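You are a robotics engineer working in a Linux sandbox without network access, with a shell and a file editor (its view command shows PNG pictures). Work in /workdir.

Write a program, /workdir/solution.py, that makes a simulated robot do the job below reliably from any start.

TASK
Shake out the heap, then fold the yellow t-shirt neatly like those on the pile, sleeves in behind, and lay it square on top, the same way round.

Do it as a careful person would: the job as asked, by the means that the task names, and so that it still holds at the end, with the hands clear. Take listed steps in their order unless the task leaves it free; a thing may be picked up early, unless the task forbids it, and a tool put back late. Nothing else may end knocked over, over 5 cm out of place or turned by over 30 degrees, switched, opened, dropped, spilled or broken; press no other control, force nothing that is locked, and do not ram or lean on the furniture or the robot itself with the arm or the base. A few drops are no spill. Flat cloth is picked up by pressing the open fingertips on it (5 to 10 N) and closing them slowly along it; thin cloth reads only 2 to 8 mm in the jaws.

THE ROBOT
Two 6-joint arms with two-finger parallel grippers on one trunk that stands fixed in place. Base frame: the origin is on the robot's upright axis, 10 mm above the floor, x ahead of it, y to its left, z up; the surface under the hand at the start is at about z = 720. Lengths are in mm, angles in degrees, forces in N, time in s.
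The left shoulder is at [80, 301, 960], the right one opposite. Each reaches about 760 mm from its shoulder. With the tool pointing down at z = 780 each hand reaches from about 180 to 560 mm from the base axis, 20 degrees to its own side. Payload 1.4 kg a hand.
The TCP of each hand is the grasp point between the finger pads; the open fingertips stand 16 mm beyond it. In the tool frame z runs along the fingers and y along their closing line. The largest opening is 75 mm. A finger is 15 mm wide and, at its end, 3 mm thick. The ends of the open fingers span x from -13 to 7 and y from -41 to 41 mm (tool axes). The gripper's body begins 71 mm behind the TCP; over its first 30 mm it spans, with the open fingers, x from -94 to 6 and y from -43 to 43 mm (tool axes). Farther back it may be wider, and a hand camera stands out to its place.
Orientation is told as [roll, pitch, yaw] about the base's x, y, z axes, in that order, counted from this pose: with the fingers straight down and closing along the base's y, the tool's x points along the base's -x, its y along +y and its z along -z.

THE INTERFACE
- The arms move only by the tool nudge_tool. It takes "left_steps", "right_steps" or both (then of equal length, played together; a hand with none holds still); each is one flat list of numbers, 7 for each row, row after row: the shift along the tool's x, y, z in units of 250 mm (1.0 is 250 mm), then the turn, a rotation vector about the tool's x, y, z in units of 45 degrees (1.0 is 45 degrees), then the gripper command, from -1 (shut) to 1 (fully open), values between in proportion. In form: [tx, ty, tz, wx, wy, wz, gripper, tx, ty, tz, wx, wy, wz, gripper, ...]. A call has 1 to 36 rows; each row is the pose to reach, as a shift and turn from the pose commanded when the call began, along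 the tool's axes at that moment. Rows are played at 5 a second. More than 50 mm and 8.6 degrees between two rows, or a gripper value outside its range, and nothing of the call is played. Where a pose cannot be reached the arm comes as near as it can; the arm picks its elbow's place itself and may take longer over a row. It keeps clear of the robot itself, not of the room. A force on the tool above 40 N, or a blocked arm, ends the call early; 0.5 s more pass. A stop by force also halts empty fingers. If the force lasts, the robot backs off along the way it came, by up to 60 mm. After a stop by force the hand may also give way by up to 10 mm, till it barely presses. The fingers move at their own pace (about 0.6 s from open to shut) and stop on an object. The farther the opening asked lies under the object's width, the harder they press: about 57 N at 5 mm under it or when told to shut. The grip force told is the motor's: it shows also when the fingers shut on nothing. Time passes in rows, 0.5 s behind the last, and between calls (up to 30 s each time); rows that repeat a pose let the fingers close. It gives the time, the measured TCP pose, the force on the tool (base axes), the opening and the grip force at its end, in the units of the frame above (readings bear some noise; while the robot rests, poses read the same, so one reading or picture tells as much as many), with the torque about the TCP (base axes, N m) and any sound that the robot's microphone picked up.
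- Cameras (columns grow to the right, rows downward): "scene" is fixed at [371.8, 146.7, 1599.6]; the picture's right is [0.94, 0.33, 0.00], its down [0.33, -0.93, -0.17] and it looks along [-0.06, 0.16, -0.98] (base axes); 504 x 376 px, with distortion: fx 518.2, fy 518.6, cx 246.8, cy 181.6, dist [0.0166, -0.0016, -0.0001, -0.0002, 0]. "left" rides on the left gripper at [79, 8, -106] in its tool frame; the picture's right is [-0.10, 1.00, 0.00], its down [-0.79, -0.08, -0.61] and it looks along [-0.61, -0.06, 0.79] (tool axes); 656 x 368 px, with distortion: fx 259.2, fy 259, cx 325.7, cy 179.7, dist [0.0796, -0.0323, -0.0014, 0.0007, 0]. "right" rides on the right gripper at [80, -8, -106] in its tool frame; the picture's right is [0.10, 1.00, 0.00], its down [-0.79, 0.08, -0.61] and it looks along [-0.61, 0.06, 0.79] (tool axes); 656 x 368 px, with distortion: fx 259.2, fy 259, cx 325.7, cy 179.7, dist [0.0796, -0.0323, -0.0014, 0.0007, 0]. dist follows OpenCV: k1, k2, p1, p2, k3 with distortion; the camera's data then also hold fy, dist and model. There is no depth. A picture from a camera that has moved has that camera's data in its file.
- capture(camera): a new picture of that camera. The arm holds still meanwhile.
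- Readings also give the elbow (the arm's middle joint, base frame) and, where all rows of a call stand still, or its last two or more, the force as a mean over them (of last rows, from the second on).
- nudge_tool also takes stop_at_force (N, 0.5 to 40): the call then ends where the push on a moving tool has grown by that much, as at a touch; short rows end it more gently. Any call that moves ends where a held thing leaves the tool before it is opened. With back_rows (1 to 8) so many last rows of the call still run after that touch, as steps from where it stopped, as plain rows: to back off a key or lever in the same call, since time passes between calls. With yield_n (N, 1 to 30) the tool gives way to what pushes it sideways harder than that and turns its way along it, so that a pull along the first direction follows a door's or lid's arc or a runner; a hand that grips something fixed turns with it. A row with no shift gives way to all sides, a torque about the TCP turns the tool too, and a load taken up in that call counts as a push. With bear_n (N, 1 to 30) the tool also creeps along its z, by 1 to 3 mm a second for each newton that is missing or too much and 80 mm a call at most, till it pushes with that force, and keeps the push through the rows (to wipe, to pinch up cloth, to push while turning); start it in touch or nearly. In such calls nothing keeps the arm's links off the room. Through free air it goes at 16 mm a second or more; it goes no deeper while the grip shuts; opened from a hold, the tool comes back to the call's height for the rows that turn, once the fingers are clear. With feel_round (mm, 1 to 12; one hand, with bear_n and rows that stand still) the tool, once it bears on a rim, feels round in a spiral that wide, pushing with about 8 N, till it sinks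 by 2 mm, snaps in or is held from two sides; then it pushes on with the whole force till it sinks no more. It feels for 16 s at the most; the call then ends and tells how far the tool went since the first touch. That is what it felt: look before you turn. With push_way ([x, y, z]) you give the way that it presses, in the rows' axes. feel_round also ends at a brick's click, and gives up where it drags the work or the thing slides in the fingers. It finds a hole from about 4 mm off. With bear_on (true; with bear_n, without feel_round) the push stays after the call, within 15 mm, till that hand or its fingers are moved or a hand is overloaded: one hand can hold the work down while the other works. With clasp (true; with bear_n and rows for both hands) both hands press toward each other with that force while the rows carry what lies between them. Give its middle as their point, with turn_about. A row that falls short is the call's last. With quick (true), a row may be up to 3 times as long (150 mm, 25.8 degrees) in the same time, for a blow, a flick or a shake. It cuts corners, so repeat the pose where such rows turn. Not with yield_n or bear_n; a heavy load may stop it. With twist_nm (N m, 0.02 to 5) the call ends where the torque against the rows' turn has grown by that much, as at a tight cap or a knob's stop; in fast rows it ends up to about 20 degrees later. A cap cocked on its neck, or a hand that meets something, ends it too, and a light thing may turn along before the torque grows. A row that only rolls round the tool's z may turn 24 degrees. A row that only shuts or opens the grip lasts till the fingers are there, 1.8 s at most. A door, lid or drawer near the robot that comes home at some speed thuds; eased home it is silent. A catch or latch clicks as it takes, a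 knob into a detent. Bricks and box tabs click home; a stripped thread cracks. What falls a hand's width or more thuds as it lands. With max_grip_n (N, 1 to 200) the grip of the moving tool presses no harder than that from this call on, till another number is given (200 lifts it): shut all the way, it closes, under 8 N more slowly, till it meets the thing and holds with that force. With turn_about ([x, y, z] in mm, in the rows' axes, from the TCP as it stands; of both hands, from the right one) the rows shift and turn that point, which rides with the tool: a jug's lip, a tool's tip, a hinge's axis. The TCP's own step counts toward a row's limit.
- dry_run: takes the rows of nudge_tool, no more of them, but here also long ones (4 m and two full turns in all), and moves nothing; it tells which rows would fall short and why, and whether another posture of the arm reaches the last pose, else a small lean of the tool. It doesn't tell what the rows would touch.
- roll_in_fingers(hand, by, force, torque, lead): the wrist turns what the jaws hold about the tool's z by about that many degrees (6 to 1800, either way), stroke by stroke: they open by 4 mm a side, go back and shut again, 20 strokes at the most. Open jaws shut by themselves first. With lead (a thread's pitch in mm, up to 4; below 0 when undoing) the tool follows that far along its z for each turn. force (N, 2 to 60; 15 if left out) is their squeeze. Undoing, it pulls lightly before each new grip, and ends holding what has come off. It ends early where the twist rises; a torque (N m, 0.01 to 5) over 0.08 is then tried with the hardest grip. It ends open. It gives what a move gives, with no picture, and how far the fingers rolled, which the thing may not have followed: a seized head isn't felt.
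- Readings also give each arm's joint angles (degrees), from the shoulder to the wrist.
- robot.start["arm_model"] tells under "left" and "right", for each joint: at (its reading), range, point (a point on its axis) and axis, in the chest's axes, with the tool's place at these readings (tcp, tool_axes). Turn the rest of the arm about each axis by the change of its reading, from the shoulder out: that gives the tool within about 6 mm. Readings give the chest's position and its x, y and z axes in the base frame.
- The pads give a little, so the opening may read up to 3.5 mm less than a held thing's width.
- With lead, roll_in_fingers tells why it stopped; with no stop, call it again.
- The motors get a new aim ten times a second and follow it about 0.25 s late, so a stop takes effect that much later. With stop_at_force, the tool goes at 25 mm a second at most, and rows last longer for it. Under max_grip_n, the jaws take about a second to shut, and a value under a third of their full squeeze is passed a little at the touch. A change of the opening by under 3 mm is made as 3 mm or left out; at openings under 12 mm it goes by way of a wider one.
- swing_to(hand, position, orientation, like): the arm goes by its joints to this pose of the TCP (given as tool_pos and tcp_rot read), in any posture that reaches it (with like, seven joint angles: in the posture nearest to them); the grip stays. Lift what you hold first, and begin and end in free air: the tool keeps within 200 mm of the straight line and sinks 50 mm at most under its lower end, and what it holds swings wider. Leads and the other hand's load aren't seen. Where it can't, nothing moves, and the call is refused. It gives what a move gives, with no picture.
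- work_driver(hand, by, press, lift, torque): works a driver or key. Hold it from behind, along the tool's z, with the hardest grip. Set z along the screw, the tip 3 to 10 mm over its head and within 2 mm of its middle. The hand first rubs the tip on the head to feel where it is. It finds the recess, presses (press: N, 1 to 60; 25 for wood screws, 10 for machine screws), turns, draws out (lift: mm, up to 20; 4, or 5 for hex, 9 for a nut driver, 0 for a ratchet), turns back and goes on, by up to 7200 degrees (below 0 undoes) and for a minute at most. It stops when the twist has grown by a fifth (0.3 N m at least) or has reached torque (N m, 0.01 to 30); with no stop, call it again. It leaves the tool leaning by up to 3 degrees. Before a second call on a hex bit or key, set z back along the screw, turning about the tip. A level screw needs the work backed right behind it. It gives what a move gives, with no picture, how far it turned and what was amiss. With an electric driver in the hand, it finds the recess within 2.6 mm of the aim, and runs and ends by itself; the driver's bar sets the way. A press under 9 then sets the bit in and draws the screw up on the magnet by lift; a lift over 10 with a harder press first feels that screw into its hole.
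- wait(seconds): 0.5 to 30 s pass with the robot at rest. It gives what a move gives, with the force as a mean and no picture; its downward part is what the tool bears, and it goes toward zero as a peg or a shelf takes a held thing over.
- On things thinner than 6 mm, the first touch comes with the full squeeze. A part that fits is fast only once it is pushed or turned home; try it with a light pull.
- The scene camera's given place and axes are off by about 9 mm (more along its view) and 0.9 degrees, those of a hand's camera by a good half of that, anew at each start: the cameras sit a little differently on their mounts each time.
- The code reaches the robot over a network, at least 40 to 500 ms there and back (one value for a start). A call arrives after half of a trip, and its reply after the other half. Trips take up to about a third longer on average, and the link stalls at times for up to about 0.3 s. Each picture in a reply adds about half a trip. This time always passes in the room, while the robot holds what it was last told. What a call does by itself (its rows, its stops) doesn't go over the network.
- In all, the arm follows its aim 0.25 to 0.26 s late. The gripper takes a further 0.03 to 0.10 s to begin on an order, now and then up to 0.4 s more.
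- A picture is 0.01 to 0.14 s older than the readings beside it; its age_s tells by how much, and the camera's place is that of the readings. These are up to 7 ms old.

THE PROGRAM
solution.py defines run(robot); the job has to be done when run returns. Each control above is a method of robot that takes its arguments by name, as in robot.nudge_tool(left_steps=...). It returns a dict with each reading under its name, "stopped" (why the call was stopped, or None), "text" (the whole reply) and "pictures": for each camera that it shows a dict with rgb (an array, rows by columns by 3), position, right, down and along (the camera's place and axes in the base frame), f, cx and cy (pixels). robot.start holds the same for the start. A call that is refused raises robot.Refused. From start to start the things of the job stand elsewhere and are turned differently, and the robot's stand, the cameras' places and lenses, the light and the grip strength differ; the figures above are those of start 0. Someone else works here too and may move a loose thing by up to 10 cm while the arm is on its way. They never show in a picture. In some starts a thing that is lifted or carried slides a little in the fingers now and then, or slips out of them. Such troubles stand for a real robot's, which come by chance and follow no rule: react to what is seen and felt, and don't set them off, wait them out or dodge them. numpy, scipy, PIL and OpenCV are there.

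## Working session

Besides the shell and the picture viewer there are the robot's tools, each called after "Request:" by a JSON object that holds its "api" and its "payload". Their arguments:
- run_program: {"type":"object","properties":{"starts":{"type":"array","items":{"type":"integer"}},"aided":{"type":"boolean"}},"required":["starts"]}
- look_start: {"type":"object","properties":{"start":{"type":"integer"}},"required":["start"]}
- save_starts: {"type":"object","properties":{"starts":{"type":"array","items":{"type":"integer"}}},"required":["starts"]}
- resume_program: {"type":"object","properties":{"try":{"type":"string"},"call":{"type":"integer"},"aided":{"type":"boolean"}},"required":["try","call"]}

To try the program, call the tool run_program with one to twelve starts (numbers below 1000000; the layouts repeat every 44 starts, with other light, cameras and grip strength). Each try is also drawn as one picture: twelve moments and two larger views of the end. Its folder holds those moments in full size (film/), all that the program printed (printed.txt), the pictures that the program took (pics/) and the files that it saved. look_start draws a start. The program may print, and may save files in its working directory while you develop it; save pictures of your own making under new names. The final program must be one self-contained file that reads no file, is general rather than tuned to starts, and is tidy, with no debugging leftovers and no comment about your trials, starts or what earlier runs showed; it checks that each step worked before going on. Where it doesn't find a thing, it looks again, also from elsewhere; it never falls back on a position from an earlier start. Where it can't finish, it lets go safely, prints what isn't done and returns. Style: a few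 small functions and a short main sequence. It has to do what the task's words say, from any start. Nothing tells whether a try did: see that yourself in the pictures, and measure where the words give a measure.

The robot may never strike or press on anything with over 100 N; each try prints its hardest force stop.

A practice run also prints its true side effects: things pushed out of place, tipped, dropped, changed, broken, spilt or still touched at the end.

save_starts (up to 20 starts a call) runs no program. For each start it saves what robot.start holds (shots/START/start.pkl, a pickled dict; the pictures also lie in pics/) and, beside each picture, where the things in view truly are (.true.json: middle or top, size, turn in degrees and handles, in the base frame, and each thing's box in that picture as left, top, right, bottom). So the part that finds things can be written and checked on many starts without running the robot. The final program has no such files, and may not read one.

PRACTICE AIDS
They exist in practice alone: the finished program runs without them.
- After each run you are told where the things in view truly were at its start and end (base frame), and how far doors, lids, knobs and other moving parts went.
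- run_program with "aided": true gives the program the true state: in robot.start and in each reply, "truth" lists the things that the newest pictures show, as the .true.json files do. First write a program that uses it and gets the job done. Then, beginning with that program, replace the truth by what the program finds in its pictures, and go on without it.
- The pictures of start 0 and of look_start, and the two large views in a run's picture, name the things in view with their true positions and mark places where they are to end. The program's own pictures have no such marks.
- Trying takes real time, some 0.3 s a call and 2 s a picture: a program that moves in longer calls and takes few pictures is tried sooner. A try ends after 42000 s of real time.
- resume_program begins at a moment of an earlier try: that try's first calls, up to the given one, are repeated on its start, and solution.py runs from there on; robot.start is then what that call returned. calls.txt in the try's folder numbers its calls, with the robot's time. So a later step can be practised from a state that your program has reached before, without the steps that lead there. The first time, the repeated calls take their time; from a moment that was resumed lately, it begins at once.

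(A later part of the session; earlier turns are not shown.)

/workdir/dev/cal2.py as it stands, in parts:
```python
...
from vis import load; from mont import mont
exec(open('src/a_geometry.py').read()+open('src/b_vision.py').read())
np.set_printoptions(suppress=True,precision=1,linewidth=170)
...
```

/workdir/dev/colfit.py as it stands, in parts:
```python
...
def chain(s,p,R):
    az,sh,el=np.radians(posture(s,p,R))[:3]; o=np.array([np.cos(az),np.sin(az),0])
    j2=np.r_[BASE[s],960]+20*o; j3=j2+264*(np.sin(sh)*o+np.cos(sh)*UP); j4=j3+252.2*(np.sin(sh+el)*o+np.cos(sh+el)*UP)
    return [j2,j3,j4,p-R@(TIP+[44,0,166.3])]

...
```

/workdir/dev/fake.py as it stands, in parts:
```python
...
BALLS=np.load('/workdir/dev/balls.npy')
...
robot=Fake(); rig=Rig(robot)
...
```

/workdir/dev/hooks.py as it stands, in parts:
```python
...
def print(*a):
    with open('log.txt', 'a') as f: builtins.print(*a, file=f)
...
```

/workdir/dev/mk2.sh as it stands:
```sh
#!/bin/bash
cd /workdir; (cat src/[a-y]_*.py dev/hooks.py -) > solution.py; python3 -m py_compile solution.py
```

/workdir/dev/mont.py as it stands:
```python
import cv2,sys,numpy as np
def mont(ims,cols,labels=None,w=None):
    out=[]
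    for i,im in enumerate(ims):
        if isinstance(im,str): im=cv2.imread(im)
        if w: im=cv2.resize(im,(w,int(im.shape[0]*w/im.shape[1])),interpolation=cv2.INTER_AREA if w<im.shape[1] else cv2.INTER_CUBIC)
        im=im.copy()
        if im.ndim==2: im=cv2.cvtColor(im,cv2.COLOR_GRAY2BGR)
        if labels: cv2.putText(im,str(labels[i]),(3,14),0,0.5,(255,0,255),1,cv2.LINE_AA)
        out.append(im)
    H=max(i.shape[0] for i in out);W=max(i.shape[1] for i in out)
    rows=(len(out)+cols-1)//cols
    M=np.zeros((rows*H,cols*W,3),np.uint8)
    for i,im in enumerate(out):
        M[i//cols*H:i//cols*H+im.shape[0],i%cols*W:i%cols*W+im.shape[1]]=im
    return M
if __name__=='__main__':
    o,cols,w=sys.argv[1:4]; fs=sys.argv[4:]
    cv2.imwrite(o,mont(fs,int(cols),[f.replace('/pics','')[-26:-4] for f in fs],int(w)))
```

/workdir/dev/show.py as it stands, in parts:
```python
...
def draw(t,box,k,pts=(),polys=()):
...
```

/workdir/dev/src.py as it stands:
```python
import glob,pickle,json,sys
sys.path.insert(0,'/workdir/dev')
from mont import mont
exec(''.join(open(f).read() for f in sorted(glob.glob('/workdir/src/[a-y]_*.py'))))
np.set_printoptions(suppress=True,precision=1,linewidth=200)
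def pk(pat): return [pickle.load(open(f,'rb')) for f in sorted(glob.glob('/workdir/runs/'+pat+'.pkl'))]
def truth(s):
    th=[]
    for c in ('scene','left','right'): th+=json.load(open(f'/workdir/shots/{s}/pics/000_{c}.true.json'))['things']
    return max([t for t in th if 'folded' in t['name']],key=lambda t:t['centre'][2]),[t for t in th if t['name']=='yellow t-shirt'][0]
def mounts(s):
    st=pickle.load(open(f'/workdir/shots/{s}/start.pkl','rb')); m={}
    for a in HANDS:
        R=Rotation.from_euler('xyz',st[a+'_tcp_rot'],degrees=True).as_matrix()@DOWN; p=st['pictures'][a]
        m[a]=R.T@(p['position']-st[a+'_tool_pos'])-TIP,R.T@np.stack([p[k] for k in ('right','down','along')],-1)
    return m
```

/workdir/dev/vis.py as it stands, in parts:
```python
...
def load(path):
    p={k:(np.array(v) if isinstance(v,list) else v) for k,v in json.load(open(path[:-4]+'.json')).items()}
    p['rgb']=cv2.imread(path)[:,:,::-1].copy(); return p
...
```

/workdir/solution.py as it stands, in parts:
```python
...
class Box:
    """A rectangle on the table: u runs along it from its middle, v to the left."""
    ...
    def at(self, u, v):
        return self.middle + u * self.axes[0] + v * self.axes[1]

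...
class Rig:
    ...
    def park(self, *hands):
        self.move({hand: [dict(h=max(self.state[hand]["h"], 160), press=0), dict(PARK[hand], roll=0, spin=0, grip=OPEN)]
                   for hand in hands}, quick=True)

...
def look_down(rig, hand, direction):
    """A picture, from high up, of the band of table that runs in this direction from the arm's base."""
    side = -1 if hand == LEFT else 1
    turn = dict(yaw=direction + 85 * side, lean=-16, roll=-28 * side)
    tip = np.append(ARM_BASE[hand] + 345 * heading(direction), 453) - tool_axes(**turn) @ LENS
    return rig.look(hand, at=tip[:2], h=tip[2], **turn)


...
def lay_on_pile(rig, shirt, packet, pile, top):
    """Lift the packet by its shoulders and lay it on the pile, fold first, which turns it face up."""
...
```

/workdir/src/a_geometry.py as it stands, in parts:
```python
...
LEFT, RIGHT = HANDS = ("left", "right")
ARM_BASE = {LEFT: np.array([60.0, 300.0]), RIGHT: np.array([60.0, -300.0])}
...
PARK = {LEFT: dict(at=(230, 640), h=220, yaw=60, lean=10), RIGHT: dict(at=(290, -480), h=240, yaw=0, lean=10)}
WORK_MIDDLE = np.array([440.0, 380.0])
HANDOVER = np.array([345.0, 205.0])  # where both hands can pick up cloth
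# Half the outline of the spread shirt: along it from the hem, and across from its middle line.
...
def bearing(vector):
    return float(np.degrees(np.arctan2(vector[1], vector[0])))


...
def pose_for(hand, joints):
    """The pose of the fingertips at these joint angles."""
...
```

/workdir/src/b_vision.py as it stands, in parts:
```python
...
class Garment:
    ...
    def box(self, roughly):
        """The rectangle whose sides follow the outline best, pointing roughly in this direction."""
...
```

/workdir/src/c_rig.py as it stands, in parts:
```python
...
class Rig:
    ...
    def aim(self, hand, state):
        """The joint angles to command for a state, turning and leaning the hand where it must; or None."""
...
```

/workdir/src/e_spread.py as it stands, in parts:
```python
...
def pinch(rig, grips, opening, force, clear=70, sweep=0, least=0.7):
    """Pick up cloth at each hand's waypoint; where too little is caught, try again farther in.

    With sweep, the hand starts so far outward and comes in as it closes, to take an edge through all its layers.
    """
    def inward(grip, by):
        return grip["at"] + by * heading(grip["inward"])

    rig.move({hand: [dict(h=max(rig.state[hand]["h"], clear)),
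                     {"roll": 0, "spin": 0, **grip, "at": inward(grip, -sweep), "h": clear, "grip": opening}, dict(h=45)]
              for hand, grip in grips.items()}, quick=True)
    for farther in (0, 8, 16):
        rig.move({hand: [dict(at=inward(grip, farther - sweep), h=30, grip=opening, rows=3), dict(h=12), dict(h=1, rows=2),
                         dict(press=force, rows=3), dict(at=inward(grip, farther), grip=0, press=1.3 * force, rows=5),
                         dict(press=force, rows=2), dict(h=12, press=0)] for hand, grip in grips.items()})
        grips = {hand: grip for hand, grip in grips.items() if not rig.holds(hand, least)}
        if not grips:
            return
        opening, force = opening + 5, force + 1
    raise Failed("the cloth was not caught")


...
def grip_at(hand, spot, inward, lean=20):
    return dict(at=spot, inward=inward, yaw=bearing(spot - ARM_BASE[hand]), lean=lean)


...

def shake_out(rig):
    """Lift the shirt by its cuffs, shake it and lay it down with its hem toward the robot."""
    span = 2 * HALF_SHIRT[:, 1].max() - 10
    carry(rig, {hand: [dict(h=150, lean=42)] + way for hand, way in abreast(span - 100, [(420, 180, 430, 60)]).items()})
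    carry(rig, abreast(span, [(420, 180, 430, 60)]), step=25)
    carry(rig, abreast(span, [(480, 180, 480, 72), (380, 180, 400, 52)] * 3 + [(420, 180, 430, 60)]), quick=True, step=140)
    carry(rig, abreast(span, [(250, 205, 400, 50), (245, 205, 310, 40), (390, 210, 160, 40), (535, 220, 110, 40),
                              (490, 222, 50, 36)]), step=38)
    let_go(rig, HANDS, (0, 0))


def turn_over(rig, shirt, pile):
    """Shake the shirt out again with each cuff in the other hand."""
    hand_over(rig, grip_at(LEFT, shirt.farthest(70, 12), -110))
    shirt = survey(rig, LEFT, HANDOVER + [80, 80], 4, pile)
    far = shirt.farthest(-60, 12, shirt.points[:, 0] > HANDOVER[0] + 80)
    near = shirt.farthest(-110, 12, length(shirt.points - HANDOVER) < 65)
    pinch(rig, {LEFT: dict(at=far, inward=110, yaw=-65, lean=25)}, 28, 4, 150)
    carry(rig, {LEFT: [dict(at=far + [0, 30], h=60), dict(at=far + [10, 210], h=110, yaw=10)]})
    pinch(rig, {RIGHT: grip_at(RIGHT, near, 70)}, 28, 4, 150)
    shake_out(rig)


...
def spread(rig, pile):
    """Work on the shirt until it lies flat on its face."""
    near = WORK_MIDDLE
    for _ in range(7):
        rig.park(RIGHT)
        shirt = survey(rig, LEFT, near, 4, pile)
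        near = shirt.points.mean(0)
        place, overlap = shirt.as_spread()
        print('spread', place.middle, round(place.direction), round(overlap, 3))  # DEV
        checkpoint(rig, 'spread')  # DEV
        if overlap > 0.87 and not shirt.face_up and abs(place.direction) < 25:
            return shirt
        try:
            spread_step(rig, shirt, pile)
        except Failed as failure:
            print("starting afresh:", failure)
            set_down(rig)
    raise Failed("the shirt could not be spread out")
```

Request:
{"api": "run_program", "payload": {"starts": [0,2,3,4,7,8,11,12,13,16,17,18], "aided": true}}

```text
start 0: the program ran to its end; ended at 310 s after 197 calls; force stops 0; side effects: none; picture: runs/058_start0/film.png
truly, at the start (base frame, mm): yellow t-shirt middle [441.0, 305.0, 752.0], its own corners (two of the hem, then the upper outer ends) [[438.0, 384.0, 722.0], [445.0, 312.0, 722.0], [341.0, 258.0, 721.0], [519.0, 358.0, 721.0]], the middle of its top edge [416.0, 222.0, 725.0], 20% lying open; folded yellow t-shirt middle [356.0, -78.0, 752.0], turned -105.0 degrees; folded yellow t-shirt middle [366.0, -79.0, 730.0], turned -108.0 degrees
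truly, at the end (base frame, mm): yellow t-shirt middle [462.0, 466.0, 731.0], its own corners (two of the hem, then the upper outer ends) [[473.0, 202.0, 722.0], [372.0, 436.0, 728.0], [447.0, 641.0, 729.0], [317.0, 356.0, 722.0]], the middle of its top edge [420.0, 599.0, 722.0], 41% lying open; laundry basket middle [681.0, -8.0, 763.0], turned -93.0 degrees; folded yellow t-shirt middle [366.0, -79.0, 730.0], turned -108.0 degrees; folded yellow t-shirt middle [356.0, -78.0, 752.0], turned -105.0 degrees
CRASH

start 2: the program ran to its end; ended at 367 s after 206 calls; force stops 0; side effects: none; picture: runs/058_start2/film.png
truly, at the start (base frame, mm): yellow t-shirt middle [433.0, 175.0, 765.0], its own corners (two of the hem, then the upper outer ends) [[429.0, 96.0, 735.0], [428.0, 168.0, 734.0], [536.0, 213.0, 734.0], [351.0, 129.0, 734.0]], the middle of its top edge [465.0, 256.0, 738.0], 20% lying open; folded yellow t-shirt middle [338.0, -150.0, 764.0], turned -115.0 degrees; folded yellow t-shirt middle [348.0, -148.0, 743.0], turned -118.0 degrees
truly, at the end (base frame, mm): yellow t-shirt middle [477.0, 409.0, 745.0], its own corners (two of the hem, then the upper outer ends) [[494.0, 680.0, 738.0], [379.0, 496.0, 735.0], [506.0, 223.0, 739.0], [337.0, 452.0, 743.0]], the middle of its top edge [486.0, 252.0, 735.0], 45% lying open; folded yellow t-shirt middle [348.0, -148.0, 743.0], turned -118.0 degrees; folded yellow t-shirt middle [338.0, -150.0, 764.0], turned -115.0 degrees; laundry basket middle [664.0, -180.0, 776.0], turned -96.0 degrees
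CRASH

start 3: the program ran to its end; ended at 348 s after 214 calls; force stops 0; side effects: none; picture: runs/058_start3/film.png
truly, at the start (base frame, mm): yellow t-shirt middle [459.0, 178.0, 757.0], its own corners (two of the hem, then the upper outer ends) [[459.0, 257.0, 726.0], [464.0, 184.0, 726.0], [358.0, 134.0, 726.0], [539.0, 227.0, 726.0]], the middle of its top edge [431.0, 95.0, 730.0], 20% lying open; folded yellow t-shirt middle [391.0, -192.0, 756.0], turned -77.0 degrees; folded yellow t-shirt middle [401.0, -181.0, 735.0], turned -80.0 degrees
truly, at the end (base frame, mm): yellow t-shirt middle [471.0, 466.0, 733.0], its own corners (two of the hem, then the upper outer ends) [[486.0, 203.0, 726.0], [369.0, 445.0, 733.0], [460.0, 667.0, 735.0], [310.0, 345.0, 726.0]], the middle of its top edge [403.0, 593.0, 726.0], 49% lying open; folded yellow t-shirt middle [401.0, -181.0, 735.0], turned -80.0 degrees; folded yellow t-shirt middle [391.0, -192.0, 756.0], turned -77.0 degrees; laundry basket middle [695.0, -147.0, 767.0], turned -93.0 degrees
CRASH

start 4: the program ran to its end; ended at 425 s after 209 calls; force stops 0; side effects: none; picture: runs/058_start4/film.png
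truly, at the start (base frame, mm): yellow t-shirt middle [438.0, 285.0, 759.0], its own corners (two of the hem, then the upper outer ends) [[433.0, 364.0, 729.0], [442.0, 292.0, 729.0], [340.0, 235.0, 728.0], [514.0, 340.0, 728.0]], the middle of its top edge [416.0, 201.0, 732.0], 20% lying open; folded yellow t-shirt middle [342.0, -133.0, 758.0], turned -87.0 degrees; folded yellow t-shirt middle [353.0, -128.0, 737.0], turned -90.0 degrees
truly, at the end (base frame, mm): yellow t-shirt middle [442.0, 426.0, 745.0], its own corners (two of the hem, then the upper outer ends) [[538.0, 362.0, 729.0], [348.0, 209.0, 741.0], [320.0, 424.0, 736.0], [472.0, 571.0, 737.0]], the middle of its top edge [508.0, 550.0, 729.0], 38% lying open; folded yellow t-shirt middle [353.0, -128.0, 737.0], turned -90.0 degrees; folded yellow t-shirt middle [342.0, -133.0, 758.0], turned -87.0 degrees; laundry basket middle [695.0, -36.0, 770.0], turned -91.0 degrees
CRASH

start 7: the program ran to its end; ended at 287 s after 182 calls; force stops 0; side effects: none; picture: runs/058_start7/film.png
truly, at the start (base frame, mm): yellow t-shirt middle [401.0, 321.0, 771.0], its own corners (two of the hem, then the upper outer ends) [[406.0, 242.0, 741.0], [397.0, 314.0, 741.0], [499.0, 371.0, 741.0], [324.0, 266.0, 741.0]], the middle of its top edge [423.0, 405.0, 745.0], 20% lying open; folded yellow t-shirt middle [319.0, -70.0, 771.0], turned -103.0 degrees; folded yellow t-shirt middle [329.0, -70.0, 750.0], turned -105.0 degrees
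truly, at the end (base frame, mm): yellow t-shirt middle [438.0, 330.0, 755.0], its own corners (two of the hem, then the upper outer ends) [[384.0, 229.0, 741.0], [349.0, 214.0, 759.0], [403.0, 179.0, 757.0], [596.0, 392.0, 747.0]], the middle of its top edge [405.0, 380.0, 748.0], 30% lying open
CRASH

start 8: the program ran to its end; ended at 302 s after 208 calls; force stops 0; side effects: none; picture: runs/058_start8/film.png
truly, at the start (base frame, mm): yellow t-shirt middle [431.0, 269.0, 753.0], its own corners (two of the hem, then the upper outer ends) [[432.0, 349.0, 723.0], [436.0, 276.0, 722.0], [330.0, 226.0, 722.0], [512.0, 319.0, 722.0]], the middle of its top edge [404.0, 187.0, 726.0], 20% lying open; folded yellow t-shirt middle [322.0, -106.0, 752.0], turned -67.0 degrees; folded yellow t-shirt middle [329.0, -102.0, 731.0], turned -69.0 degrees
truly, at the end (base frame, mm): yellow t-shirt middle [441.0, 441.0, 730.0], its own corners (two of the hem, then the upper outer ends) [[270.0, 571.0, 723.0], [313.0, 260.0, 725.0], [504.0, 222.0, 730.0], [451.0, 680.0, 725.0]], the middle of its top edge [506.0, 450.0, 723.0], 58% lying open; laundry basket middle [674.0, -84.0, 764.0], turned -100.0 degrees; folded yellow t-shirt middle [329.0, -102.0, 731.0], turned -69.0 degrees; folded yellow t-shirt middle [322.0, -106.0, 752.0], turned -67.0 degrees
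CRASH

start 11: the program ran to its end; ended at 308 s after 201 calls; force stops 0; side effects: none; picture: runs/058_start11/film.png
truly, at the start (base frame, mm): yellow t-shirt middle [403.0, 302.0, 754.0], its own corners (two of the hem, then the upper outer ends) [[399.0, 381.0, 724.0], [408.0, 309.0, 723.0], [305.0, 252.0, 723.0], [480.0, 357.0, 723.0]], the middle of its top edge [381.0, 218.0, 727.0], 20% lying open; folded yellow t-shirt middle [312.0, -91.0, 753.0], turned -94.0 degrees; folded yellow t-shirt middle [322.0, -92.0, 732.0], turned -97.0 degrees; laundry basket middle [651.0, 4.0, 765.0], turned -94.0 degrees
truly, at the end (base frame, mm): yellow t-shirt middle [499.0, 475.0, 736.0], its own corners (two of the hem, then the upper outer ends) [[463.0, 204.0, 727.0], [384.0, 414.0, 727.0], [458.0, 593.0, 739.0], [394.0, 445.0, 730.0]], the middle of its top edge [516.0, 558.0, 758.0], 31% lying open; laundry basket middle [652.0, 3.0, 765.0], turned -94.0 degrees; folded yellow t-shirt middle [322.0, -92.0, 732.0], turned -97.0 degrees; folded yellow t-shirt middle [312.0, -91.0, 753.0], turned -94.0 degrees
CRASH

start 12: the program ran to its end; ended at 316 s after 192 calls; force stops 0; side effects: none; picture: runs/058_start12/film.png
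truly, at the start (base frame, mm): yellow t-shirt middle [444.0, 323.0, 752.0], its own corners (two of the hem, then the upper outer ends) [[447.0, 244.0, 722.0], [439.0, 316.0, 722.0], [542.0, 372.0, 722.0], [366.0, 270.0, 722.0]], the middle of its top edge [467.0, 407.0, 725.0], 20% lying open; folded yellow t-shirt middle [362.0, 49.0, 752.0], turned -116.0 degrees; folded yellow t-shirt middle [371.0, 53.0, 730.0], turned -119.0 degrees
truly, at the end (base frame, mm): yellow t-shirt middle [458.0, 435.0, 729.0], its own corners (two of the hem, then the upper outer ends) [[474.0, 700.0, 731.0], [418.0, 461.0, 722.0], [498.0, 206.0, 728.0], [281.0, 539.0, 728.0]], the middle of its top edge [380.0, 305.0, 722.0], 54% lying open; folded yellow t-shirt middle [362.0, 49.0, 752.0], turned -116.0 degrees; folded yellow t-shirt middle [371.0, 53.0, 730.0], turned -119.0 degrees; laundry basket middle [711.0, -36.0, 763.0], turned -91.0 degrees
CRASH

start 13: the program ran to its end; ended at 262 s after 190 calls; force stops 0; side effects: none; picture: runs/058_start13/film.png
truly, at the start (base frame, mm): yellow t-shirt middle [456.0, 337.0, 760.0], its own corners (two of the hem, then the upper outer ends) [[460.0, 258.0, 730.0], [451.0, 330.0, 730.0], [554.0, 386.0, 730.0], [379.0, 283.0, 730.0]], the middle of its top edge [479.0, 421.0, 734.0], 20% lying open; folded yellow t-shirt middle [386.0, 31.0, 760.0], turned -104.0 degrees; folded yellow t-shirt middle [396.0, 30.0, 739.0], turned -107.0 degrees
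truly, at the end (base frame, mm): yellow t-shirt middle [356.0, 246.0, 760.0], its own corners (two of the hem, then the upper outer ends) [[328.0, 333.0, 741.0], [331.0, 241.0, 803.0], [339.0, 213.0, 750.0], [420.0, 233.0, 729.0]], the middle of its top edge [259.0, 258.0, 741.0], 18% lying open
CRASH

start 16: the program ran to its end; ended at 390 s after 210 calls; force stops 0; side effects: none; picture: runs/058_start16/film.png
truly, at the start (base frame, mm): yellow t-shirt middle [422.0, 298.0, 760.0], its own corners (two of the hem, then the upper outer ends) [[428.0, 219.0, 730.0], [418.0, 291.0, 730.0], [519.0, 350.0, 729.0], [346.0, 242.0, 729.0]], the middle of its top edge [442.0, 383.0, 733.0], 20% lying open; folded yellow t-shirt middle [425.0, -104.0, 759.0], turned -74.0 degrees; folded yellow t-shirt middle [435.0, -91.0, 738.0], turned -76.0 degrees
truly, at the end (base frame, mm): yellow t-shirt middle [451.0, 442.0, 737.0], its own corners (two of the hem, then the upper outer ends) [[459.0, 702.0, 740.0], [403.0, 467.0, 730.0], [485.0, 197.0, 735.0], [282.0, 552.0, 733.0]], the middle of its top edge [379.0, 312.0, 731.0], 53% lying open; folded yellow t-shirt middle [435.0, -91.0, 738.0], turned -76.0 degrees; folded yellow t-shirt middle [425.0, -104.0, 759.0], turned -74.0 degrees; laundry basket middle [725.0, -50.0, 771.0], turned -90.0 degrees
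CRASH

start 17: the program ran to its end; ended at 315 s after 205 calls; force stops 0; side effects: none; picture: runs/058_start17/film.png
truly, at the start (base frame, mm): yellow t-shirt middle [433.0, 193.0, 757.0], its own corners (two of the hem, then the upper outer ends) [[430.0, 272.0, 726.0], [438.0, 199.0, 726.0], [334.0, 146.0, 726.0], [511.0, 245.0, 726.0]], the middle of its top edge [409.0, 109.0, 730.0], 20% lying open; folded yellow t-shirt middle [351.0, -211.0, 756.0], turned -79.0 degrees; folded yellow t-shirt middle [362.0, -199.0, 735.0], turned -82.0 degrees
truly, at the end (base frame, mm): yellow t-shirt middle [459.0, 449.0, 733.0], its own corners (two of the hem, then the upper outer ends) [[502.0, 183.0, 727.0], [363.0, 390.0, 731.0], [474.0, 703.0, 729.0], [292.0, 342.0, 728.0]], the middle of its top edge [392.0, 585.0, 726.0], 48% lying open; laundry basket middle [668.0, -176.0, 767.0], turned -91.0 degrees; folded yellow t-shirt middle [362.0, -199.0, 735.0], turned -82.0 degrees
CRASH

start 18: the program ran to its end; ended at 287 s after 196 calls; force stops 0; side effects: none; picture: runs/058_start18/film.png
truly, at the start (base frame, mm): yellow t-shirt middle [384.0, 325.0, 766.0], its own corners (two of the hem, then the upper outer ends) [[394.0, 247.0, 736.0], [380.0, 318.0, 735.0], [478.0, 381.0, 735.0], [311.0, 265.0, 735.0]], the middle of its top edge [400.0, 410.0, 739.0], 20% lying open; folded yellow t-shirt middle [350.0, 23.0, 765.0], turned -109.0 degrees; folded yellow t-shirt middle [358.0, 28.0, 744.0], turned -112.0 degrees; laundry basket middle [659.0, -27.0, 777.0], turned -86.0 degrees
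truly, at the end (base frame, mm): yellow t-shirt middle [495.0, 414.0, 744.0], its own corners (two of the hem, then the upper outer ends) [[486.0, 679.0, 743.0], [343.0, 527.0, 736.0], [447.0, 223.0, 743.0], [451.0, 426.0, 745.0]], the middle of its top edge [517.0, 241.0, 756.0], 43% lying open; folded yellow t-shirt middle [350.0, 23.0, 765.0], turned -109.0 degrees; folded yellow t-shirt middle [358.0, 28.0, 744.0], turned -112.0 degrees; laundry basket middle [659.0, -27.0, 777.0], turned -86.0 degrees
CRASH
```

```bash
cd /workdir; cat > dev/seq.py <<'E'
# seq.py run tags starts ncols k [box]: one row per start
import sys,glob,pickle,cv2,numpy as np; sys.path.insert(0,'/workdir/dev')
from show import draw; from mont import mont
run,tags,starts,n,k=sys.argv[1:6]; n=int(n); box=[float(v) for v in sys.argv[6:10]] or (180,720,100,740)
ims=[];lab=[]
for s in starts.split(','):
    fs=sorted(sum([glob.glob(f'/workdir/runs/{run}_start{s}/*_{t}.top') for t in tags.split(',')],[])); fs=fs[:n] if n>0 else fs[n:]
    for f in fs:
        t=pickle.load(open(f,'rb')); b=box
        if len(box)<4:
            i,j=np.nonzero(t['patch']); c=t['low']+t['cell']*np.array([i.min()+i.max(),j.min()+j.max()])/2; b=[c[0]-box[0],c[0]+box[0],c[1]-box[-1],c[1]+box[-1]]
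        ims.append(draw(t,b,float(k))); lab.append(f'{s} '+f.split('/')[-1][:3])
    for _ in range(abs(n)-len(fs)): ims.append(np.zeros((8,8,3),np.uint8)); lab.append('')
W=max(i.shape[1] for i in ims)
cv2.imwrite('/workdir/view/a.png',mont(ims,abs(n)*max(1,1400//(W*abs(n))),lab))
E
python3 dev/seq.py 058 spread 0,2,3,4,7,8,11,12,13,16,17,18 4 3.7; grep -h -E "afresh|Failed" runs/058_*/log.txt | cut -c1-110 | sort | uniq -c
```

```text
     12     raise Failed("the shirt could not be spread out")
     12 <run_path>.Failed: the shirt could not be spread out
      1 starting afresh: [515. 266.] is out of the right hand's reach
      7 starting afresh: right hand out of reach, approached as far as the arm can
      1 starting afresh: stopped in row 12 (right hand): the held thing left the tool; the commanded pose is now the m
     10 starting afresh: the cloth was not caught
```

View /workdir/view/a.png

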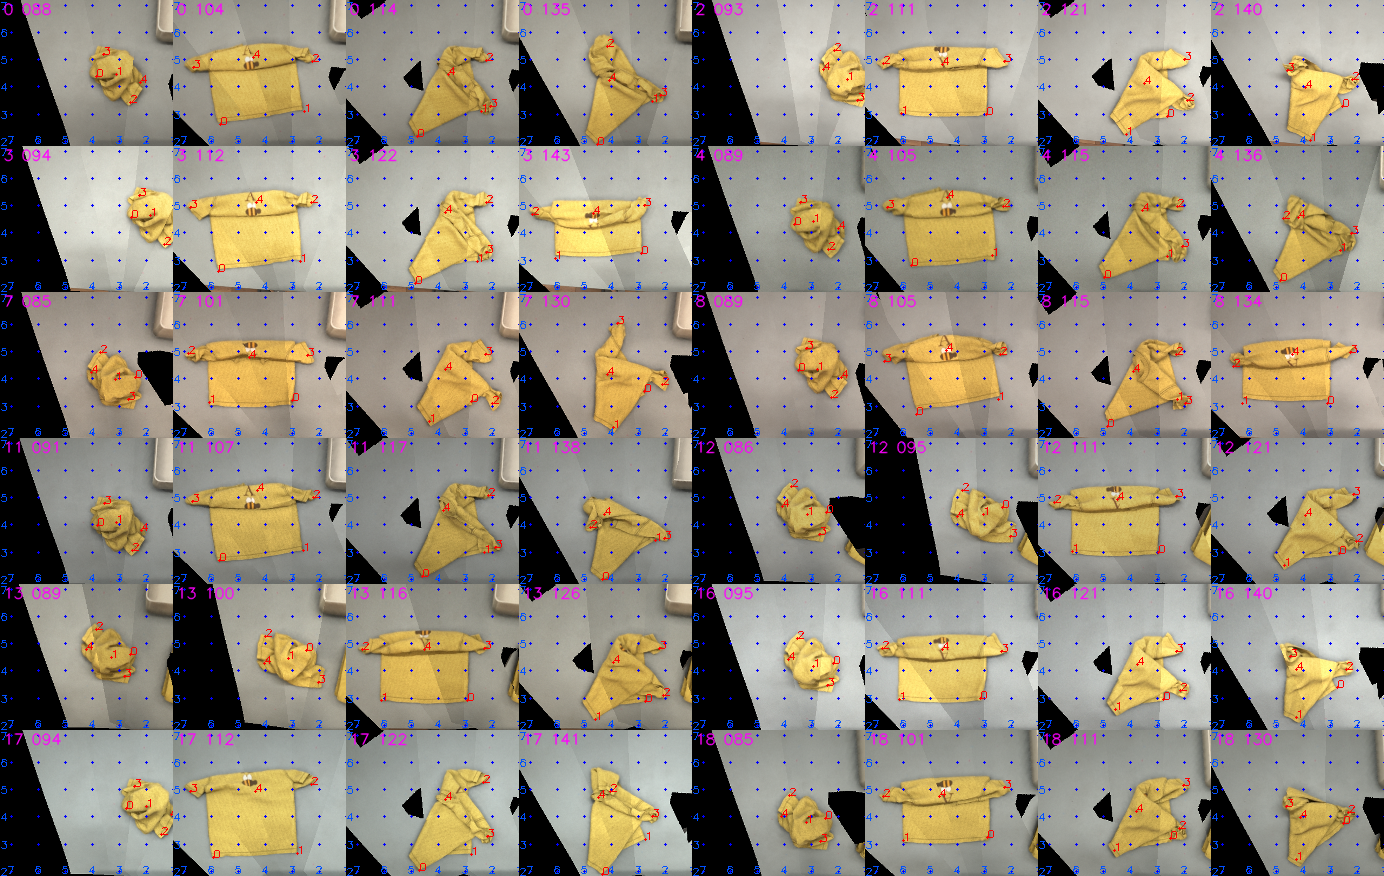

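```bash
cd /workdir; for s in 0 2 11; do grep -v ' l-1[6789] ' runs/058_start$s/log.txt | awk '/opened True/{c++} c>=1' | sed -n '5,11p' | cut -c1-250; echo; done; grep -B3 "held thing" runs/058_*/log.txt | head -4 | cut -c1-200
```

```text
[108 t=135 w=345] L [344 207  72] l0 e[-1  2 -2] g35.0 
[114] survey spread area 55460 print 0.000 ([[215, 478], [310, 240], [498, 222], [329, 209], [448, 362]], 0.37, 55)
[115 t=143 w=353] L [507 230  45] l24 e[-3  2 -4] g27.7 
[116 t=147 w=398] L [510 228  12] l25 e[ 0  0 -4] g3.6 
[117 t=150 w=446] L [520 435 115] l25 e[ 0 -3  1] g3.4 
[118 t=153 w=484] R [322 209  40] l22 e[-4  1 -8] g27.7 
[119 t=158 w=543] R [322 205   8] l21 e[-4 -3 -8] g0.0 

[115 t=166 w=369] L [345 205  75] l0 e[0 0 1] g35.0 
[121] survey spread area 52076 print 0.000 ([[289, 262], [223, 416], [351, 190], [500, 201], [412, 348]], 0.36, 51)
[122 t=175 w=383] L [491 198  43] l24 e[-5 -2 -6] g28.2 
[123 t=180 w=414] L [494 200   9] l25 e[-2  0 -7] g4.0 
[124 t=183 w=450] L [504 410 114] l25 e[-2  0  0] g3.8 
[125 t=186 w=480] R [330 172  56] l19 e[-4 -2  7] g28.2 
[126 t=191 w=526] R [331 172  12] l19 e[-2 -2 -4] g0.0 

[111 t=136 w=339] L [346 206  72] l-0 e[ 1  1 -2] g35.5 
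[117] survey spread area 57504 print 0.000 ([[210, 458], [298, 231], [510, 216], [318, 189], [454, 382]], 0.39, 65)
[118 t=143 w=352] L [522 228  42] l24 e[-4  2 -7] g28.5 
[119 t=147 w=385] L [525 226  11] l25 e[-1  0 -5] g3.8 
[120 t=150 w=428] L [536 434 115] l25 e[ 0 -2  1] g3.5 
[121 t=153 w=464] R [315 184  47] l19 e[-1 -2 -1] g27.8 
[122 t=157 w=521] R [312 180   4] l18 e[ -4  -6 -11] g0.0 

runs/058_start18/log.txt-[132 t=175 w=696] L [249 441  13] l6 e[ 1 -3 -1] g2.8 R [407 225  17] l34 e[-3  3 -1] g4.5 
runs/058_start18/log.txt-[133 t=179 w=767] L [419 533 436] l59 e[-1 -7 -3] g2.8 R [416 188 433] l68 e[-3  8 -6] g4.5 
runs/058_start18/log.txt-[134 t=181 w=783] L [425 597 433] l58 e[  6 -42  -8] g2.5 R [407 204 437] l70 e[-13  24  -2] g4.5 
runs/058_start18/log.txt:[135 t=185 w=822] L [415 643 433] l59 e[-5  3 -6] g2.5 R [423 181 433] l69 e[ 3  1 -6] g0.0 stopped in row 12 (right hand): the held thing left the tool; the commanded pose is
```

```bash
cd /workdir; python3 dev/fake.py <<'E'
def gap(L,R):
    P=[]
    for a,g in zip(HANDS,(L,R)):
        j=rig.aim(a,{**dict(h=0,roll=0,spin=0,grip=28,press=0),**g})
        if j is None: return -999
        t,A=pose_for(a,j); P.append(np.vstack([t,A.T,CF.chain(a,t,A)]))
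    return int(CF.gap(BALLS,np.array([P]))[0])
for yaw,lean in ((-65,25),(-85,25),(-100,25)):
  for ry in (0,25):
    print(yaw,lean,ry,[gap(dict(at=np.array(f,float),yaw=yaw,lean=lean),dict(at=np.array(n,float),yaw=bearing(n-ARM_BASE[RIGHT])+ry,lean=20)) for f in ((490,200),(510,230),(550,200)) for n in ((330,175),(350,205),(375,215))])
E
grep -h "out of reach" runs/058_*/log.txt | grep -v afresh | cut -c1-260 | head -4
```

```text
-65 25 0 [35, 17, 0, 56, 35, 25, 64, 48, 33]
-65 25 25 [27, 6, -11, 52, 32, 16, 59, 40, 25]
-85 25 0 [48, 32, 20, 69, 48, 35, 52, 35, 43]
-85 25 25 [44, 27, 8, 64, 43, 34, 52, 41, 37]
-100 25 0 [58, 40, 27, 75, 57, 44, 39, 20, 27]
-100 25 25 [52, 33, 21, 73, 51, 39, 39, 26, 39]
[166 t=233 w=989] L [450 225 181] l19 e[  6   4 133] g37.0 R [427 112 188] l31 e[ 173 -173  139] g36.8  right hand out of reach, approached as far as the arm can: row 10 (row 10: the arm would meet the other arm; short by 45.0 mm and 3.0 degrees)
[176 t=245 w=997] L [447 210 186] l19 e[  2 -10 138] g36.0 R [454  70 189] l31 e[ 197 -217  140] g37.0  right hand out of reach, approached as far as the arm can: row 10 (row 10: the arm would meet the other arm; short by 77.0 mm and 6.0 degrees)
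[186 t=257 w=1004] L [445 206 194] l16 e[  0 -15 146] g41.0 R [466  54 190] l30 e[ 209 -233  141] g40.5  right hand out of reach, approached as far as the arm can: row 9 (row 9: the arm would meet the other arm; short by 9.0 mm and 1.0 degrees)
[142 t=226 w=877] L [592 353 172] l20 e[ -5 -26 124] g31.9 R [377 233 169] l40 e[ 86 -72 118] g31.9  right hand out of reach, approached as far as the arm can: row 12 (row 12: the arm would meet the other arm; short by 19.0 mm and 1.0 degrees)
```

```bash
cd /workdir; python3 - <<'E'
s=open('src/e_spread.py').read()
s=s.replace("""(390, 210, 160, 40), (535, 220, 110, 40),
                              (490, 222, 50, 36)]), step=38)""","(390, 218, 160, 40), (528, 232, 75, 40)]), step=38)").replace("(250, 205, 400, 50), (245, 205, 310, 40)","(250, 210, 400, 50), (245, 210, 310, 40)")
old=s[s.index("    pinch(rig, {LEFT: dict(at=far"):s.index("    shake_out(rig)\n\n\ndef fling")]
s=s.replace(old,"    pinch(rig, {LEFT: dict(at=far, inward=110, yaw=-90, lean=25), RIGHT: grip_at(RIGHT, near, 70)}, 28, 4, 130)\n")
s=s.replace("""[dict(h=max(rig.state[hand]["h"], clear)),
""","""[READY if hand == RIGHT else dict(h=max(rig.state[hand]["h"], clear)),
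""")
open('src/e_spread.py','w').write(s)
s=open('src/a_geometry.py').read()
s=s.replace("WORK_MIDDLE =","READY = dict(at=(240, 40), h=200, yaw=62, lean=15)  # the right hand comes in from here\nWORK_MIDDLE =").replace("[345.0, 205.0]","[355.0, 205.0]")
open('src/a_geometry.py','w').write(s)
E
python3 dev/fake.py <<'E'
hands=snap=checkpoint=lambda *a:0
robot.verbose=0
class G:
    def farthest(s,d,*a): return np.array({70:(500,690),-60:(510,215),-110:(345,195),65:(545,615)}[d],float)
    points=np.zeros((1,2))
survey=lambda *a:(look_down(rig,LEFT,D),G())[1]
rig.park(LEFT,RIGHT); pile=Box((319,-70),-13,(212,180))
for D in (-45,-25,10):
    rig.park(RIGHT); look_down(rig,LEFT,D); pinch(rig,{LEFT:grip_at(LEFT,np.array([535,215]),0),RIGHT:grip_at(RIGHT,np.array([350,130]),0)},28,4,150); shake_out(rig); print('shaken')
    rig.park(RIGHT); look_down(rig,LEFT,20); turn_over(rig,G(),pile); print('turned')
E
dev/mk2.sh < dev/main.py; sed -i 's/for _ in range(7):/for _ in range(5):/' solution.py
```

```text
rows 13 gap -43@5 camh 135 camx 284 l [527. 216. 792.] lean -16..20 r [345. 123. 792.] lean 10..20
shaken
rows 11 gap -43@5 camh 125 camx 283 l [510. 224. 792.] lean -16..25 r [341. 188. 792.] lean 10..24
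turned
rows 12 gap -4@4 camh 135 camx 284 l [527. 216. 792.] lean -16..20 r [345. 123. 792.] lean 10..20
shaken
rows 10 gap -4@4 camh 125 camx 283 l [510. 224. 792.] lean -16..25 r [341. 188. 792.] lean 10..24
turned
shaken
turned
```

```bash
cd /workdir; python3 - <<'E'
s=open('src/e_spread.py').read()
s=s.replace("""[READY if hand == RIGHT else dict(h=max(rig.state[hand]["h"], clear)),
                     {"roll": 0, "spin": 0, **grip,""","""[READY[hand], {**grip,""")
open('src/e_spread.py','w').write(s)
s=open('src/a_geometry.py').read()
s=s.replace("READY = dict(at=(240, 40), h=200, yaw=62, lean=15)  # the right hand comes in from here\n","""READY = {LEFT: dict(at=(400, 420), h=200, yaw=10, lean=10, roll=0, spin=0),
         RIGHT: dict(at=(240, 40), h=200, yaw=62, lean=15, roll=0, spin=0)}
""")
open('src/a_geometry.py','w').write(s)
E
python3 dev/fake.py <<'E'
hands=snap=checkpoint=lambda *a:0
robot.verbose=0
class G:
    def farthest(s,d,*a): return np.array({70:(500,690),-60:(510,215),-110:(345,195),65:(545,615)}[d],float)
    points=np.zeros((1,2))
survey=lambda *a:(look_down(rig,LEFT,D),G())[1]
rig.park(LEFT,RIGHT); pile=Box((319,-70),-13,(212,180))
for D in (-45,-25,10):
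    rig.park(RIGHT); look_down(rig,LEFT,D); pinch(rig,{LEFT:grip_at(LEFT,np.array([535,215]),0),RIGHT:grip_at(RIGHT,np.array([350,130]),0)},28,4,150); shake_out(rig); print('shaken')
    rig.park(RIGHT); look_down(rig,LEFT,20); turn_over(rig,G(),pile); print('turned')
b=Box((390,298),178,(206,196)); g=G(); g.points=np.array([b.at(u,v) for u in range(-103,103,2) for v in (-95,95)])
for m,d in (((305,-106),23),((300,-70),-13),((362,49),-26),((425,-104),16),((351,-211),11),((400,-200),31),((338,-150),-25),((330,40),30)):
    rig.park(LEFT,RIGHT); print(m,d)
    lay_on_pile(rig,g,b,Box(m,d,(212,180)),42)
E
dev/mk2.sh < dev/main.py; sed -i 's/for _ in range(7):/for _ in range(5):/' solution.py
```

```text
shaken
turned
shaken
turned
shaken
turned
(305, -106) 23
(300, -70) -13
(362, 49) -26
(425, -104) 16
(351, -211) 11
(400, -200) 31
(338, -150) -25
(330, 40) 30
```

Request:
{"api": "run_program", "payload": {"starts": [0,2,3,4,7,8,11,12,13,16,17,18], "aided": true}}

```text
start 0: the program ran to its end; ended at 231 s after 151 calls; force stops 0; side effects: none; picture: runs/059_start0/film.png
truly, at the start (base frame, mm): yellow t-shirt middle [441.0, 305.0, 752.0], its own corners (two of the hem, then the upper outer ends) [[438.0, 384.0, 722.0], [445.0, 312.0, 722.0], [341.0, 258.0, 721.0], [519.0, 358.0, 721.0]], the middle of its top edge [416.0, 222.0, 725.0], 20% lying open; folded yellow t-shirt middle [356.0, -78.0, 752.0], turned -105.0 degrees; folded yellow t-shirt middle [366.0, -79.0, 730.0], turned -108.0 degrees
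truly, at the end (base frame, mm): yellow t-shirt middle [416.0, 409.0, 733.0], its own corners (two of the hem, then the upper outer ends) [[271.0, 506.0, 723.0], [272.0, 242.0, 722.0], [480.0, 284.0, 724.0], [418.0, 539.0, 721.0]], the middle of its top edge [521.0, 471.0, 722.0], 57% lying open; folded yellow t-shirt middle [356.0, -78.0, 752.0], turned -105.0 degrees; folded yellow t-shirt middle [366.0, -79.0, 730.0], turned -108.0 degrees
CRASH

start 2: the program ran to its end; ended at 317 s after 189 calls; force stops 0; side effects: gift tee is still touched; picture: runs/059_start2/film.png
truly, at the start (base frame, mm): yellow t-shirt middle [433.0, 175.0, 765.0], its own corners (two of the hem, then the upper outer ends) [[429.0, 96.0, 735.0], [428.0, 168.0, 734.0], [536.0, 213.0, 734.0], [351.0, 129.0, 734.0]], the middle of its top edge [465.0, 256.0, 738.0], 20% lying open; folded yellow t-shirt middle [338.0, -150.0, 764.0], turned -115.0 degrees; folded yellow t-shirt middle [348.0, -148.0, 743.0], turned -118.0 degrees
truly, at the end (base frame, mm): yellow t-shirt middle [499.0, 310.0, 743.0], its own corners (two of the hem, then the upper outer ends) [[295.0, 303.0, 754.0], [283.0, 345.0, 751.0], [561.0, 278.0, 762.0], [592.0, 365.0, 744.0]], the middle of its top edge [688.0, 345.0, 735.0], 40% lying open; folded yellow t-shirt middle [348.0, -148.0, 743.0], turned -118.0 degrees; folded yellow t-shirt middle [338.0, -150.0, 764.0], turned -115.0 degrees
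CRASH

start 3: the program ran to its end; ended at 237 s after 171 calls; force stops 0; side effects: none; picture: runs/059_start3/film.png
truly, at the start (base frame, mm): yellow t-shirt middle [459.0, 178.0, 757.0], its own corners (two of the hem, then the upper outer ends) [[459.0, 257.0, 726.0], [464.0, 184.0, 726.0], [358.0, 134.0, 726.0], [539.0, 227.0, 726.0]], the middle of its top edge [431.0, 95.0, 730.0], 20% lying open; folded yellow t-shirt middle [391.0, -192.0, 756.0], turned -77.0 degrees; folded yellow t-shirt middle [401.0, -181.0, 735.0], turned -80.0 degrees
truly, at the end (base frame, mm): yellow t-shirt middle [427.0, 404.0, 736.0], its own corners (two of the hem, then the upper outer ends) [[565.0, 642.0, 734.0], [386.0, 498.0, 726.0], [334.0, 218.0, 733.0], [277.0, 486.0, 733.0]], the middle of its top edge [365.0, 268.0, 749.0], 45% lying open; folded yellow t-shirt middle [391.0, -192.0, 756.0], turned -77.0 degrees; folded yellow t-shirt middle [401.0, -181.0, 735.0], turned -80.0 degrees
CRASH

start 4: the program ran to its end; ended at 282 s after 161 calls; force stops 0; side effects: none; picture: runs/059_start4/film.png
truly, at the start (base frame, mm): yellow t-shirt middle [438.0, 285.0, 759.0], its own corners (two of the hem, then the upper outer ends) [[433.0, 364.0, 729.0], [442.0, 292.0, 729.0], [340.0, 235.0, 728.0], [514.0, 340.0, 728.0]], the middle of its top edge [416.0, 201.0, 732.0], 20% lying open; folded yellow t-shirt middle [342.0, -133.0, 758.0], turned -87.0 degrees; folded yellow t-shirt middle [353.0, -128.0, 737.0], turned -90.0 degrees
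truly, at the end (base frame, mm): yellow t-shirt middle [511.0, 434.0, 741.0], its own corners (two of the hem, then the upper outer ends) [[546.0, 701.0, 744.0], [430.0, 474.0, 729.0], [515.0, 222.0, 728.0], [349.0, 445.0, 730.0]], the middle of its top edge [569.0, 437.0, 738.0], 39% lying open; laundry basket middle [695.0, -36.0, 770.0], turned -91.0 degrees; folded yellow t-shirt middle [353.0, -128.0, 737.0], turned -90.0 degrees; folded yellow t-shirt middle [342.0, -133.0, 758.0], turned -87.0 degrees
CRASH

start 7: the program ran to its end; ended at 245 s after 146 calls; force stops 0; side effects: none; picture: runs/059_start7/film.png
truly, at the start (base frame, mm): yellow t-shirt middle [401.0, 321.0, 771.0], its own corners (two of the hem, then the upper outer ends) [[406.0, 242.0, 741.0], [397.0, 314.0, 741.0], [499.0, 371.0, 741.0], [324.0, 266.0, 741.0]], the middle of its top edge [423.0, 405.0, 745.0], 20% lying open; folded yellow t-shirt middle [319.0, -70.0, 771.0], turned -103.0 degrees; folded yellow t-shirt middle [329.0, -70.0, 750.0], turned -105.0 degrees
truly, at the end (base frame, mm): yellow t-shirt middle [420.0, 412.0, 753.0], its own corners (two of the hem, then the upper outer ends) [[267.0, 254.0, 742.0], [305.0, 515.0, 741.0], [492.0, 535.0, 752.0], [484.0, 249.0, 741.0]], the middle of its top edge [498.0, 465.0, 746.0], 52% lying open; folded yellow t-shirt middle [319.0, -70.0, 771.0], turned -103.0 degrees; folded yellow t-shirt middle [329.0, -70.0, 750.0], turned -105.0 degrees
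CRASH

start 8: the program ran to its end; ended at 160 s after 136 calls; force stops 0; side effects: gift tee is still touched; picture: runs/059_start8/film.png
truly, at the start (base frame, mm): yellow t-shirt middle [431.0, 269.0, 753.0], its own corners (two of the hem, then the upper outer ends) [[432.0, 349.0, 723.0], [436.0, 276.0, 722.0], [330.0, 226.0, 722.0], [512.0, 319.0, 722.0]], the middle of its top edge [404.0, 187.0, 726.0], 20% lying open; folded yellow t-shirt middle [322.0, -106.0, 752.0], turned -67.0 degrees; folded yellow t-shirt middle [329.0, -102.0, 731.0], turned -69.0 degrees
truly, at the end (base frame, mm): yellow t-shirt middle [343.0, 256.0, 763.0], its own corners (two of the hem, then the upper outer ends) [[364.0, 358.0, 755.0], [502.0, 199.0, 852.0], [306.0, 198.0, 722.0], [329.0, 330.0, 727.0]], the middle of its top edge [362.0, 235.0, 723.0], 26% lying open; laundry basket middle [674.0, -84.0, 764.0], turned -100.0 degrees; folded yellow t-shirt middle [329.0, -102.0, 731.0], turned -69.0 degrees; folded yellow t-shirt middle [322.0, -106.0, 752.0], turned -67.0 degrees
CRASH

start 11: the program ran to its end; ended at 232 s after 166 calls; force stops 0; side effects: none; picture: runs/059_start11/film.png
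truly, at the start (base frame, mm): yellow t-shirt middle [403.0, 302.0, 754.0], its own corners (two of the hem, then the upper outer ends) [[399.0, 381.0, 724.0], [408.0, 309.0, 723.0], [305.0, 252.0, 723.0], [480.0, 357.0, 723.0]], the middle of its top edge [381.0, 218.0, 727.0], 20% lying open; folded yellow t-shirt middle [312.0, -91.0, 753.0], turned -94.0 degrees; folded yellow t-shirt middle [322.0, -92.0, 732.0], turned -97.0 degrees; laundry basket middle [651.0, 4.0, 765.0], turned -94.0 degrees
truly, at the end (base frame, mm): yellow t-shirt middle [459.0, 469.0, 731.0], its own corners (two of the hem, then the upper outer ends) [[536.0, 218.0, 727.0], [363.0, 432.0, 736.0], [509.0, 694.0, 736.0], [274.0, 356.0, 723.0]], the middle of its top edge [394.0, 589.0, 724.0], 53% lying open; laundry basket middle [651.0, -6.0, 765.0], turned -93.0 degrees; folded yellow t-shirt middle [322.0, -92.0, 732.0], turned -97.0 degrees; folded yellow t-shirt middle [312.0, -91.0, 753.0], turned -94.0 degrees
CRASH

start 12: the program ran to its end; ended at 208 s after 146 calls; force stops 0; side effects: none; picture: runs/059_start12/film.png
truly, at the start (base frame, mm): yellow t-shirt middle [444.0, 323.0, 752.0], its own corners (two of the hem, then the upper outer ends) [[447.0, 244.0, 722.0], [439.0, 316.0, 722.0], [542.0, 372.0, 722.0], [366.0, 270.0, 722.0]], the middle of its top edge [467.0, 407.0, 725.0], 20% lying open; folded yellow t-shirt middle [362.0, 49.0, 752.0], turned -116.0 degrees; folded yellow t-shirt middle [371.0, 53.0, 730.0], turned -119.0 degrees
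truly, at the end (base frame, mm): yellow t-shirt middle [456.0, 409.0, 729.0], its own corners (two of the hem, then the upper outer ends) [[265.0, 239.0, 722.0], [272.0, 524.0, 722.0], [550.0, 561.0, 722.0], [550.0, 277.0, 727.0]], the middle of its top edge [622.0, 454.0, 722.0], 76% lying open; folded yellow t-shirt middle [362.0, 49.0, 752.0], turned -116.0 degrees; folded yellow t-shirt middle [371.0, 53.0, 730.0], turned -119.0 degrees
CRASH

start 13: the program ran to its end; ended at 224 s after 163 calls; force stops 0; side effects: none; picture: runs/059_start13/film.png
truly, at the start (base frame, mm): yellow t-shirt middle [456.0, 337.0, 760.0], its own corners (two of the hem, then the upper outer ends) [[460.0, 258.0, 730.0], [451.0, 330.0, 730.0], [554.0, 386.0, 730.0], [379.0, 283.0, 730.0]], the middle of its top edge [479.0, 421.0, 734.0], 20% lying open; folded yellow t-shirt middle [386.0, 31.0, 760.0], turned -104.0 degrees; folded yellow t-shirt middle [396.0, 30.0, 739.0], turned -107.0 degrees
truly, at the end (base frame, mm): yellow t-shirt middle [363.0, 330.0, 756.0], its own corners (two of the hem, then the upper outer ends) [[367.0, 243.0, 785.0], [341.0, 221.0, 764.0], [390.0, 477.0, 730.0], [379.0, 243.0, 736.0]], the middle of its top edge [421.0, 336.0, 730.0], 24% lying open
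CRASH

start 16: the program ran to its end; ended at 423 s after 232 calls; force stops 0; side effects: none; picture: runs/059_start16/film.png
truly, at the start (base frame, mm): yellow t-shirt middle [422.0, 298.0, 760.0], its own corners (two of the hem, then the upper outer ends) [[428.0, 219.0, 730.0], [418.0, 291.0, 730.0], [519.0, 350.0, 729.0], [346.0, 242.0, 729.0]], the middle of its top edge [442.0, 383.0, 733.0], 20% lying open; folded yellow t-shirt middle [425.0, -104.0, 759.0], turned -74.0 degrees; folded yellow t-shirt middle [435.0, -91.0, 738.0], turned -76.0 degrees
truly, at the end (base frame, mm): yellow t-shirt middle [451.0, -85.0, 789.0], its own corners (two of the hem, then the upper outer ends) [[507.0, -18.0, 821.0], [496.0, -99.0, 798.0], [441.0, -57.0, 782.0], [442.0, -121.0, 784.0]], the middle of its top edge [495.0, -71.0, 821.0], 22% lying open

start 17: the program ran to its end; ended at 229 s after 172 calls; force stops 0; side effects: none; picture: runs/059_start17/film.png
truly, at the start (base frame, mm): yellow t-shirt middle [433.0, 193.0, 757.0], its own corners (two of the hem, then the upper outer ends) [[430.0, 272.0, 726.0], [438.0, 199.0, 726.0], [334.0, 146.0, 726.0], [511.0, 245.0, 726.0]], the middle of its top edge [409.0, 109.0, 730.0], 20% lying open; folded yellow t-shirt middle [351.0, -211.0, 756.0], turned -79.0 degrees; folded yellow t-shirt middle [362.0, -199.0, 735.0], turned -82.0 degrees
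truly, at the end (base frame, mm): yellow t-shirt middle [344.0, 293.0, 739.0], its own corners (two of the hem, then the upper outer ends) [[252.0, 528.0, 736.0], [212.0, 255.0, 726.0], [348.0, 271.0, 776.0], [339.0, 247.0, 740.0]], the middle of its top edge [362.0, 196.0, 741.0], 35% lying open; folded yellow t-shirt middle [351.0, -211.0, 756.0], turned -79.0 degrees; folded yellow t-shirt middle [362.0, -199.0, 735.0], turned -82.0 degrees
CRASH

start 18: the program ran to its end; ended at 130 s after 108 calls; force stops 0; side effects: gift tee is still touched; picture: runs/059_start18/film.png
truly, at the start (base frame, mm): yellow t-shirt middle [384.0, 325.0, 766.0], its own corners (two of the hem, then the upper outer ends) [[394.0, 247.0, 736.0], [380.0, 318.0, 735.0], [478.0, 381.0, 735.0], [311.0, 265.0, 735.0]], the middle of its top edge [400.0, 410.0, 739.0], 20% lying open; folded yellow t-shirt middle [350.0, 23.0, 765.0], turned -109.0 degrees; folded yellow t-shirt middle [358.0, 28.0, 744.0], turned -112.0 degrees; laundry basket middle [659.0, -27.0, 777.0], turned -86.0 degrees
truly, at the end (base frame, mm): yellow t-shirt middle [397.0, 363.0, 761.0], its own corners (two of the hem, then the upper outer ends) [[401.0, 497.0, 741.0], [433.0, 468.0, 788.0], [427.0, 398.0, 735.0], [451.0, 313.0, 757.0]], the middle of its top edge [263.0, 317.0, 736.0], 21% lying open; folded yellow t-shirt middle [358.0, 28.0, 744.0], turned -112.0 degrees; folded yellow t-shirt middle [350.0, 23.0, 765.0], turned -109.0 degrees
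CRASH
```

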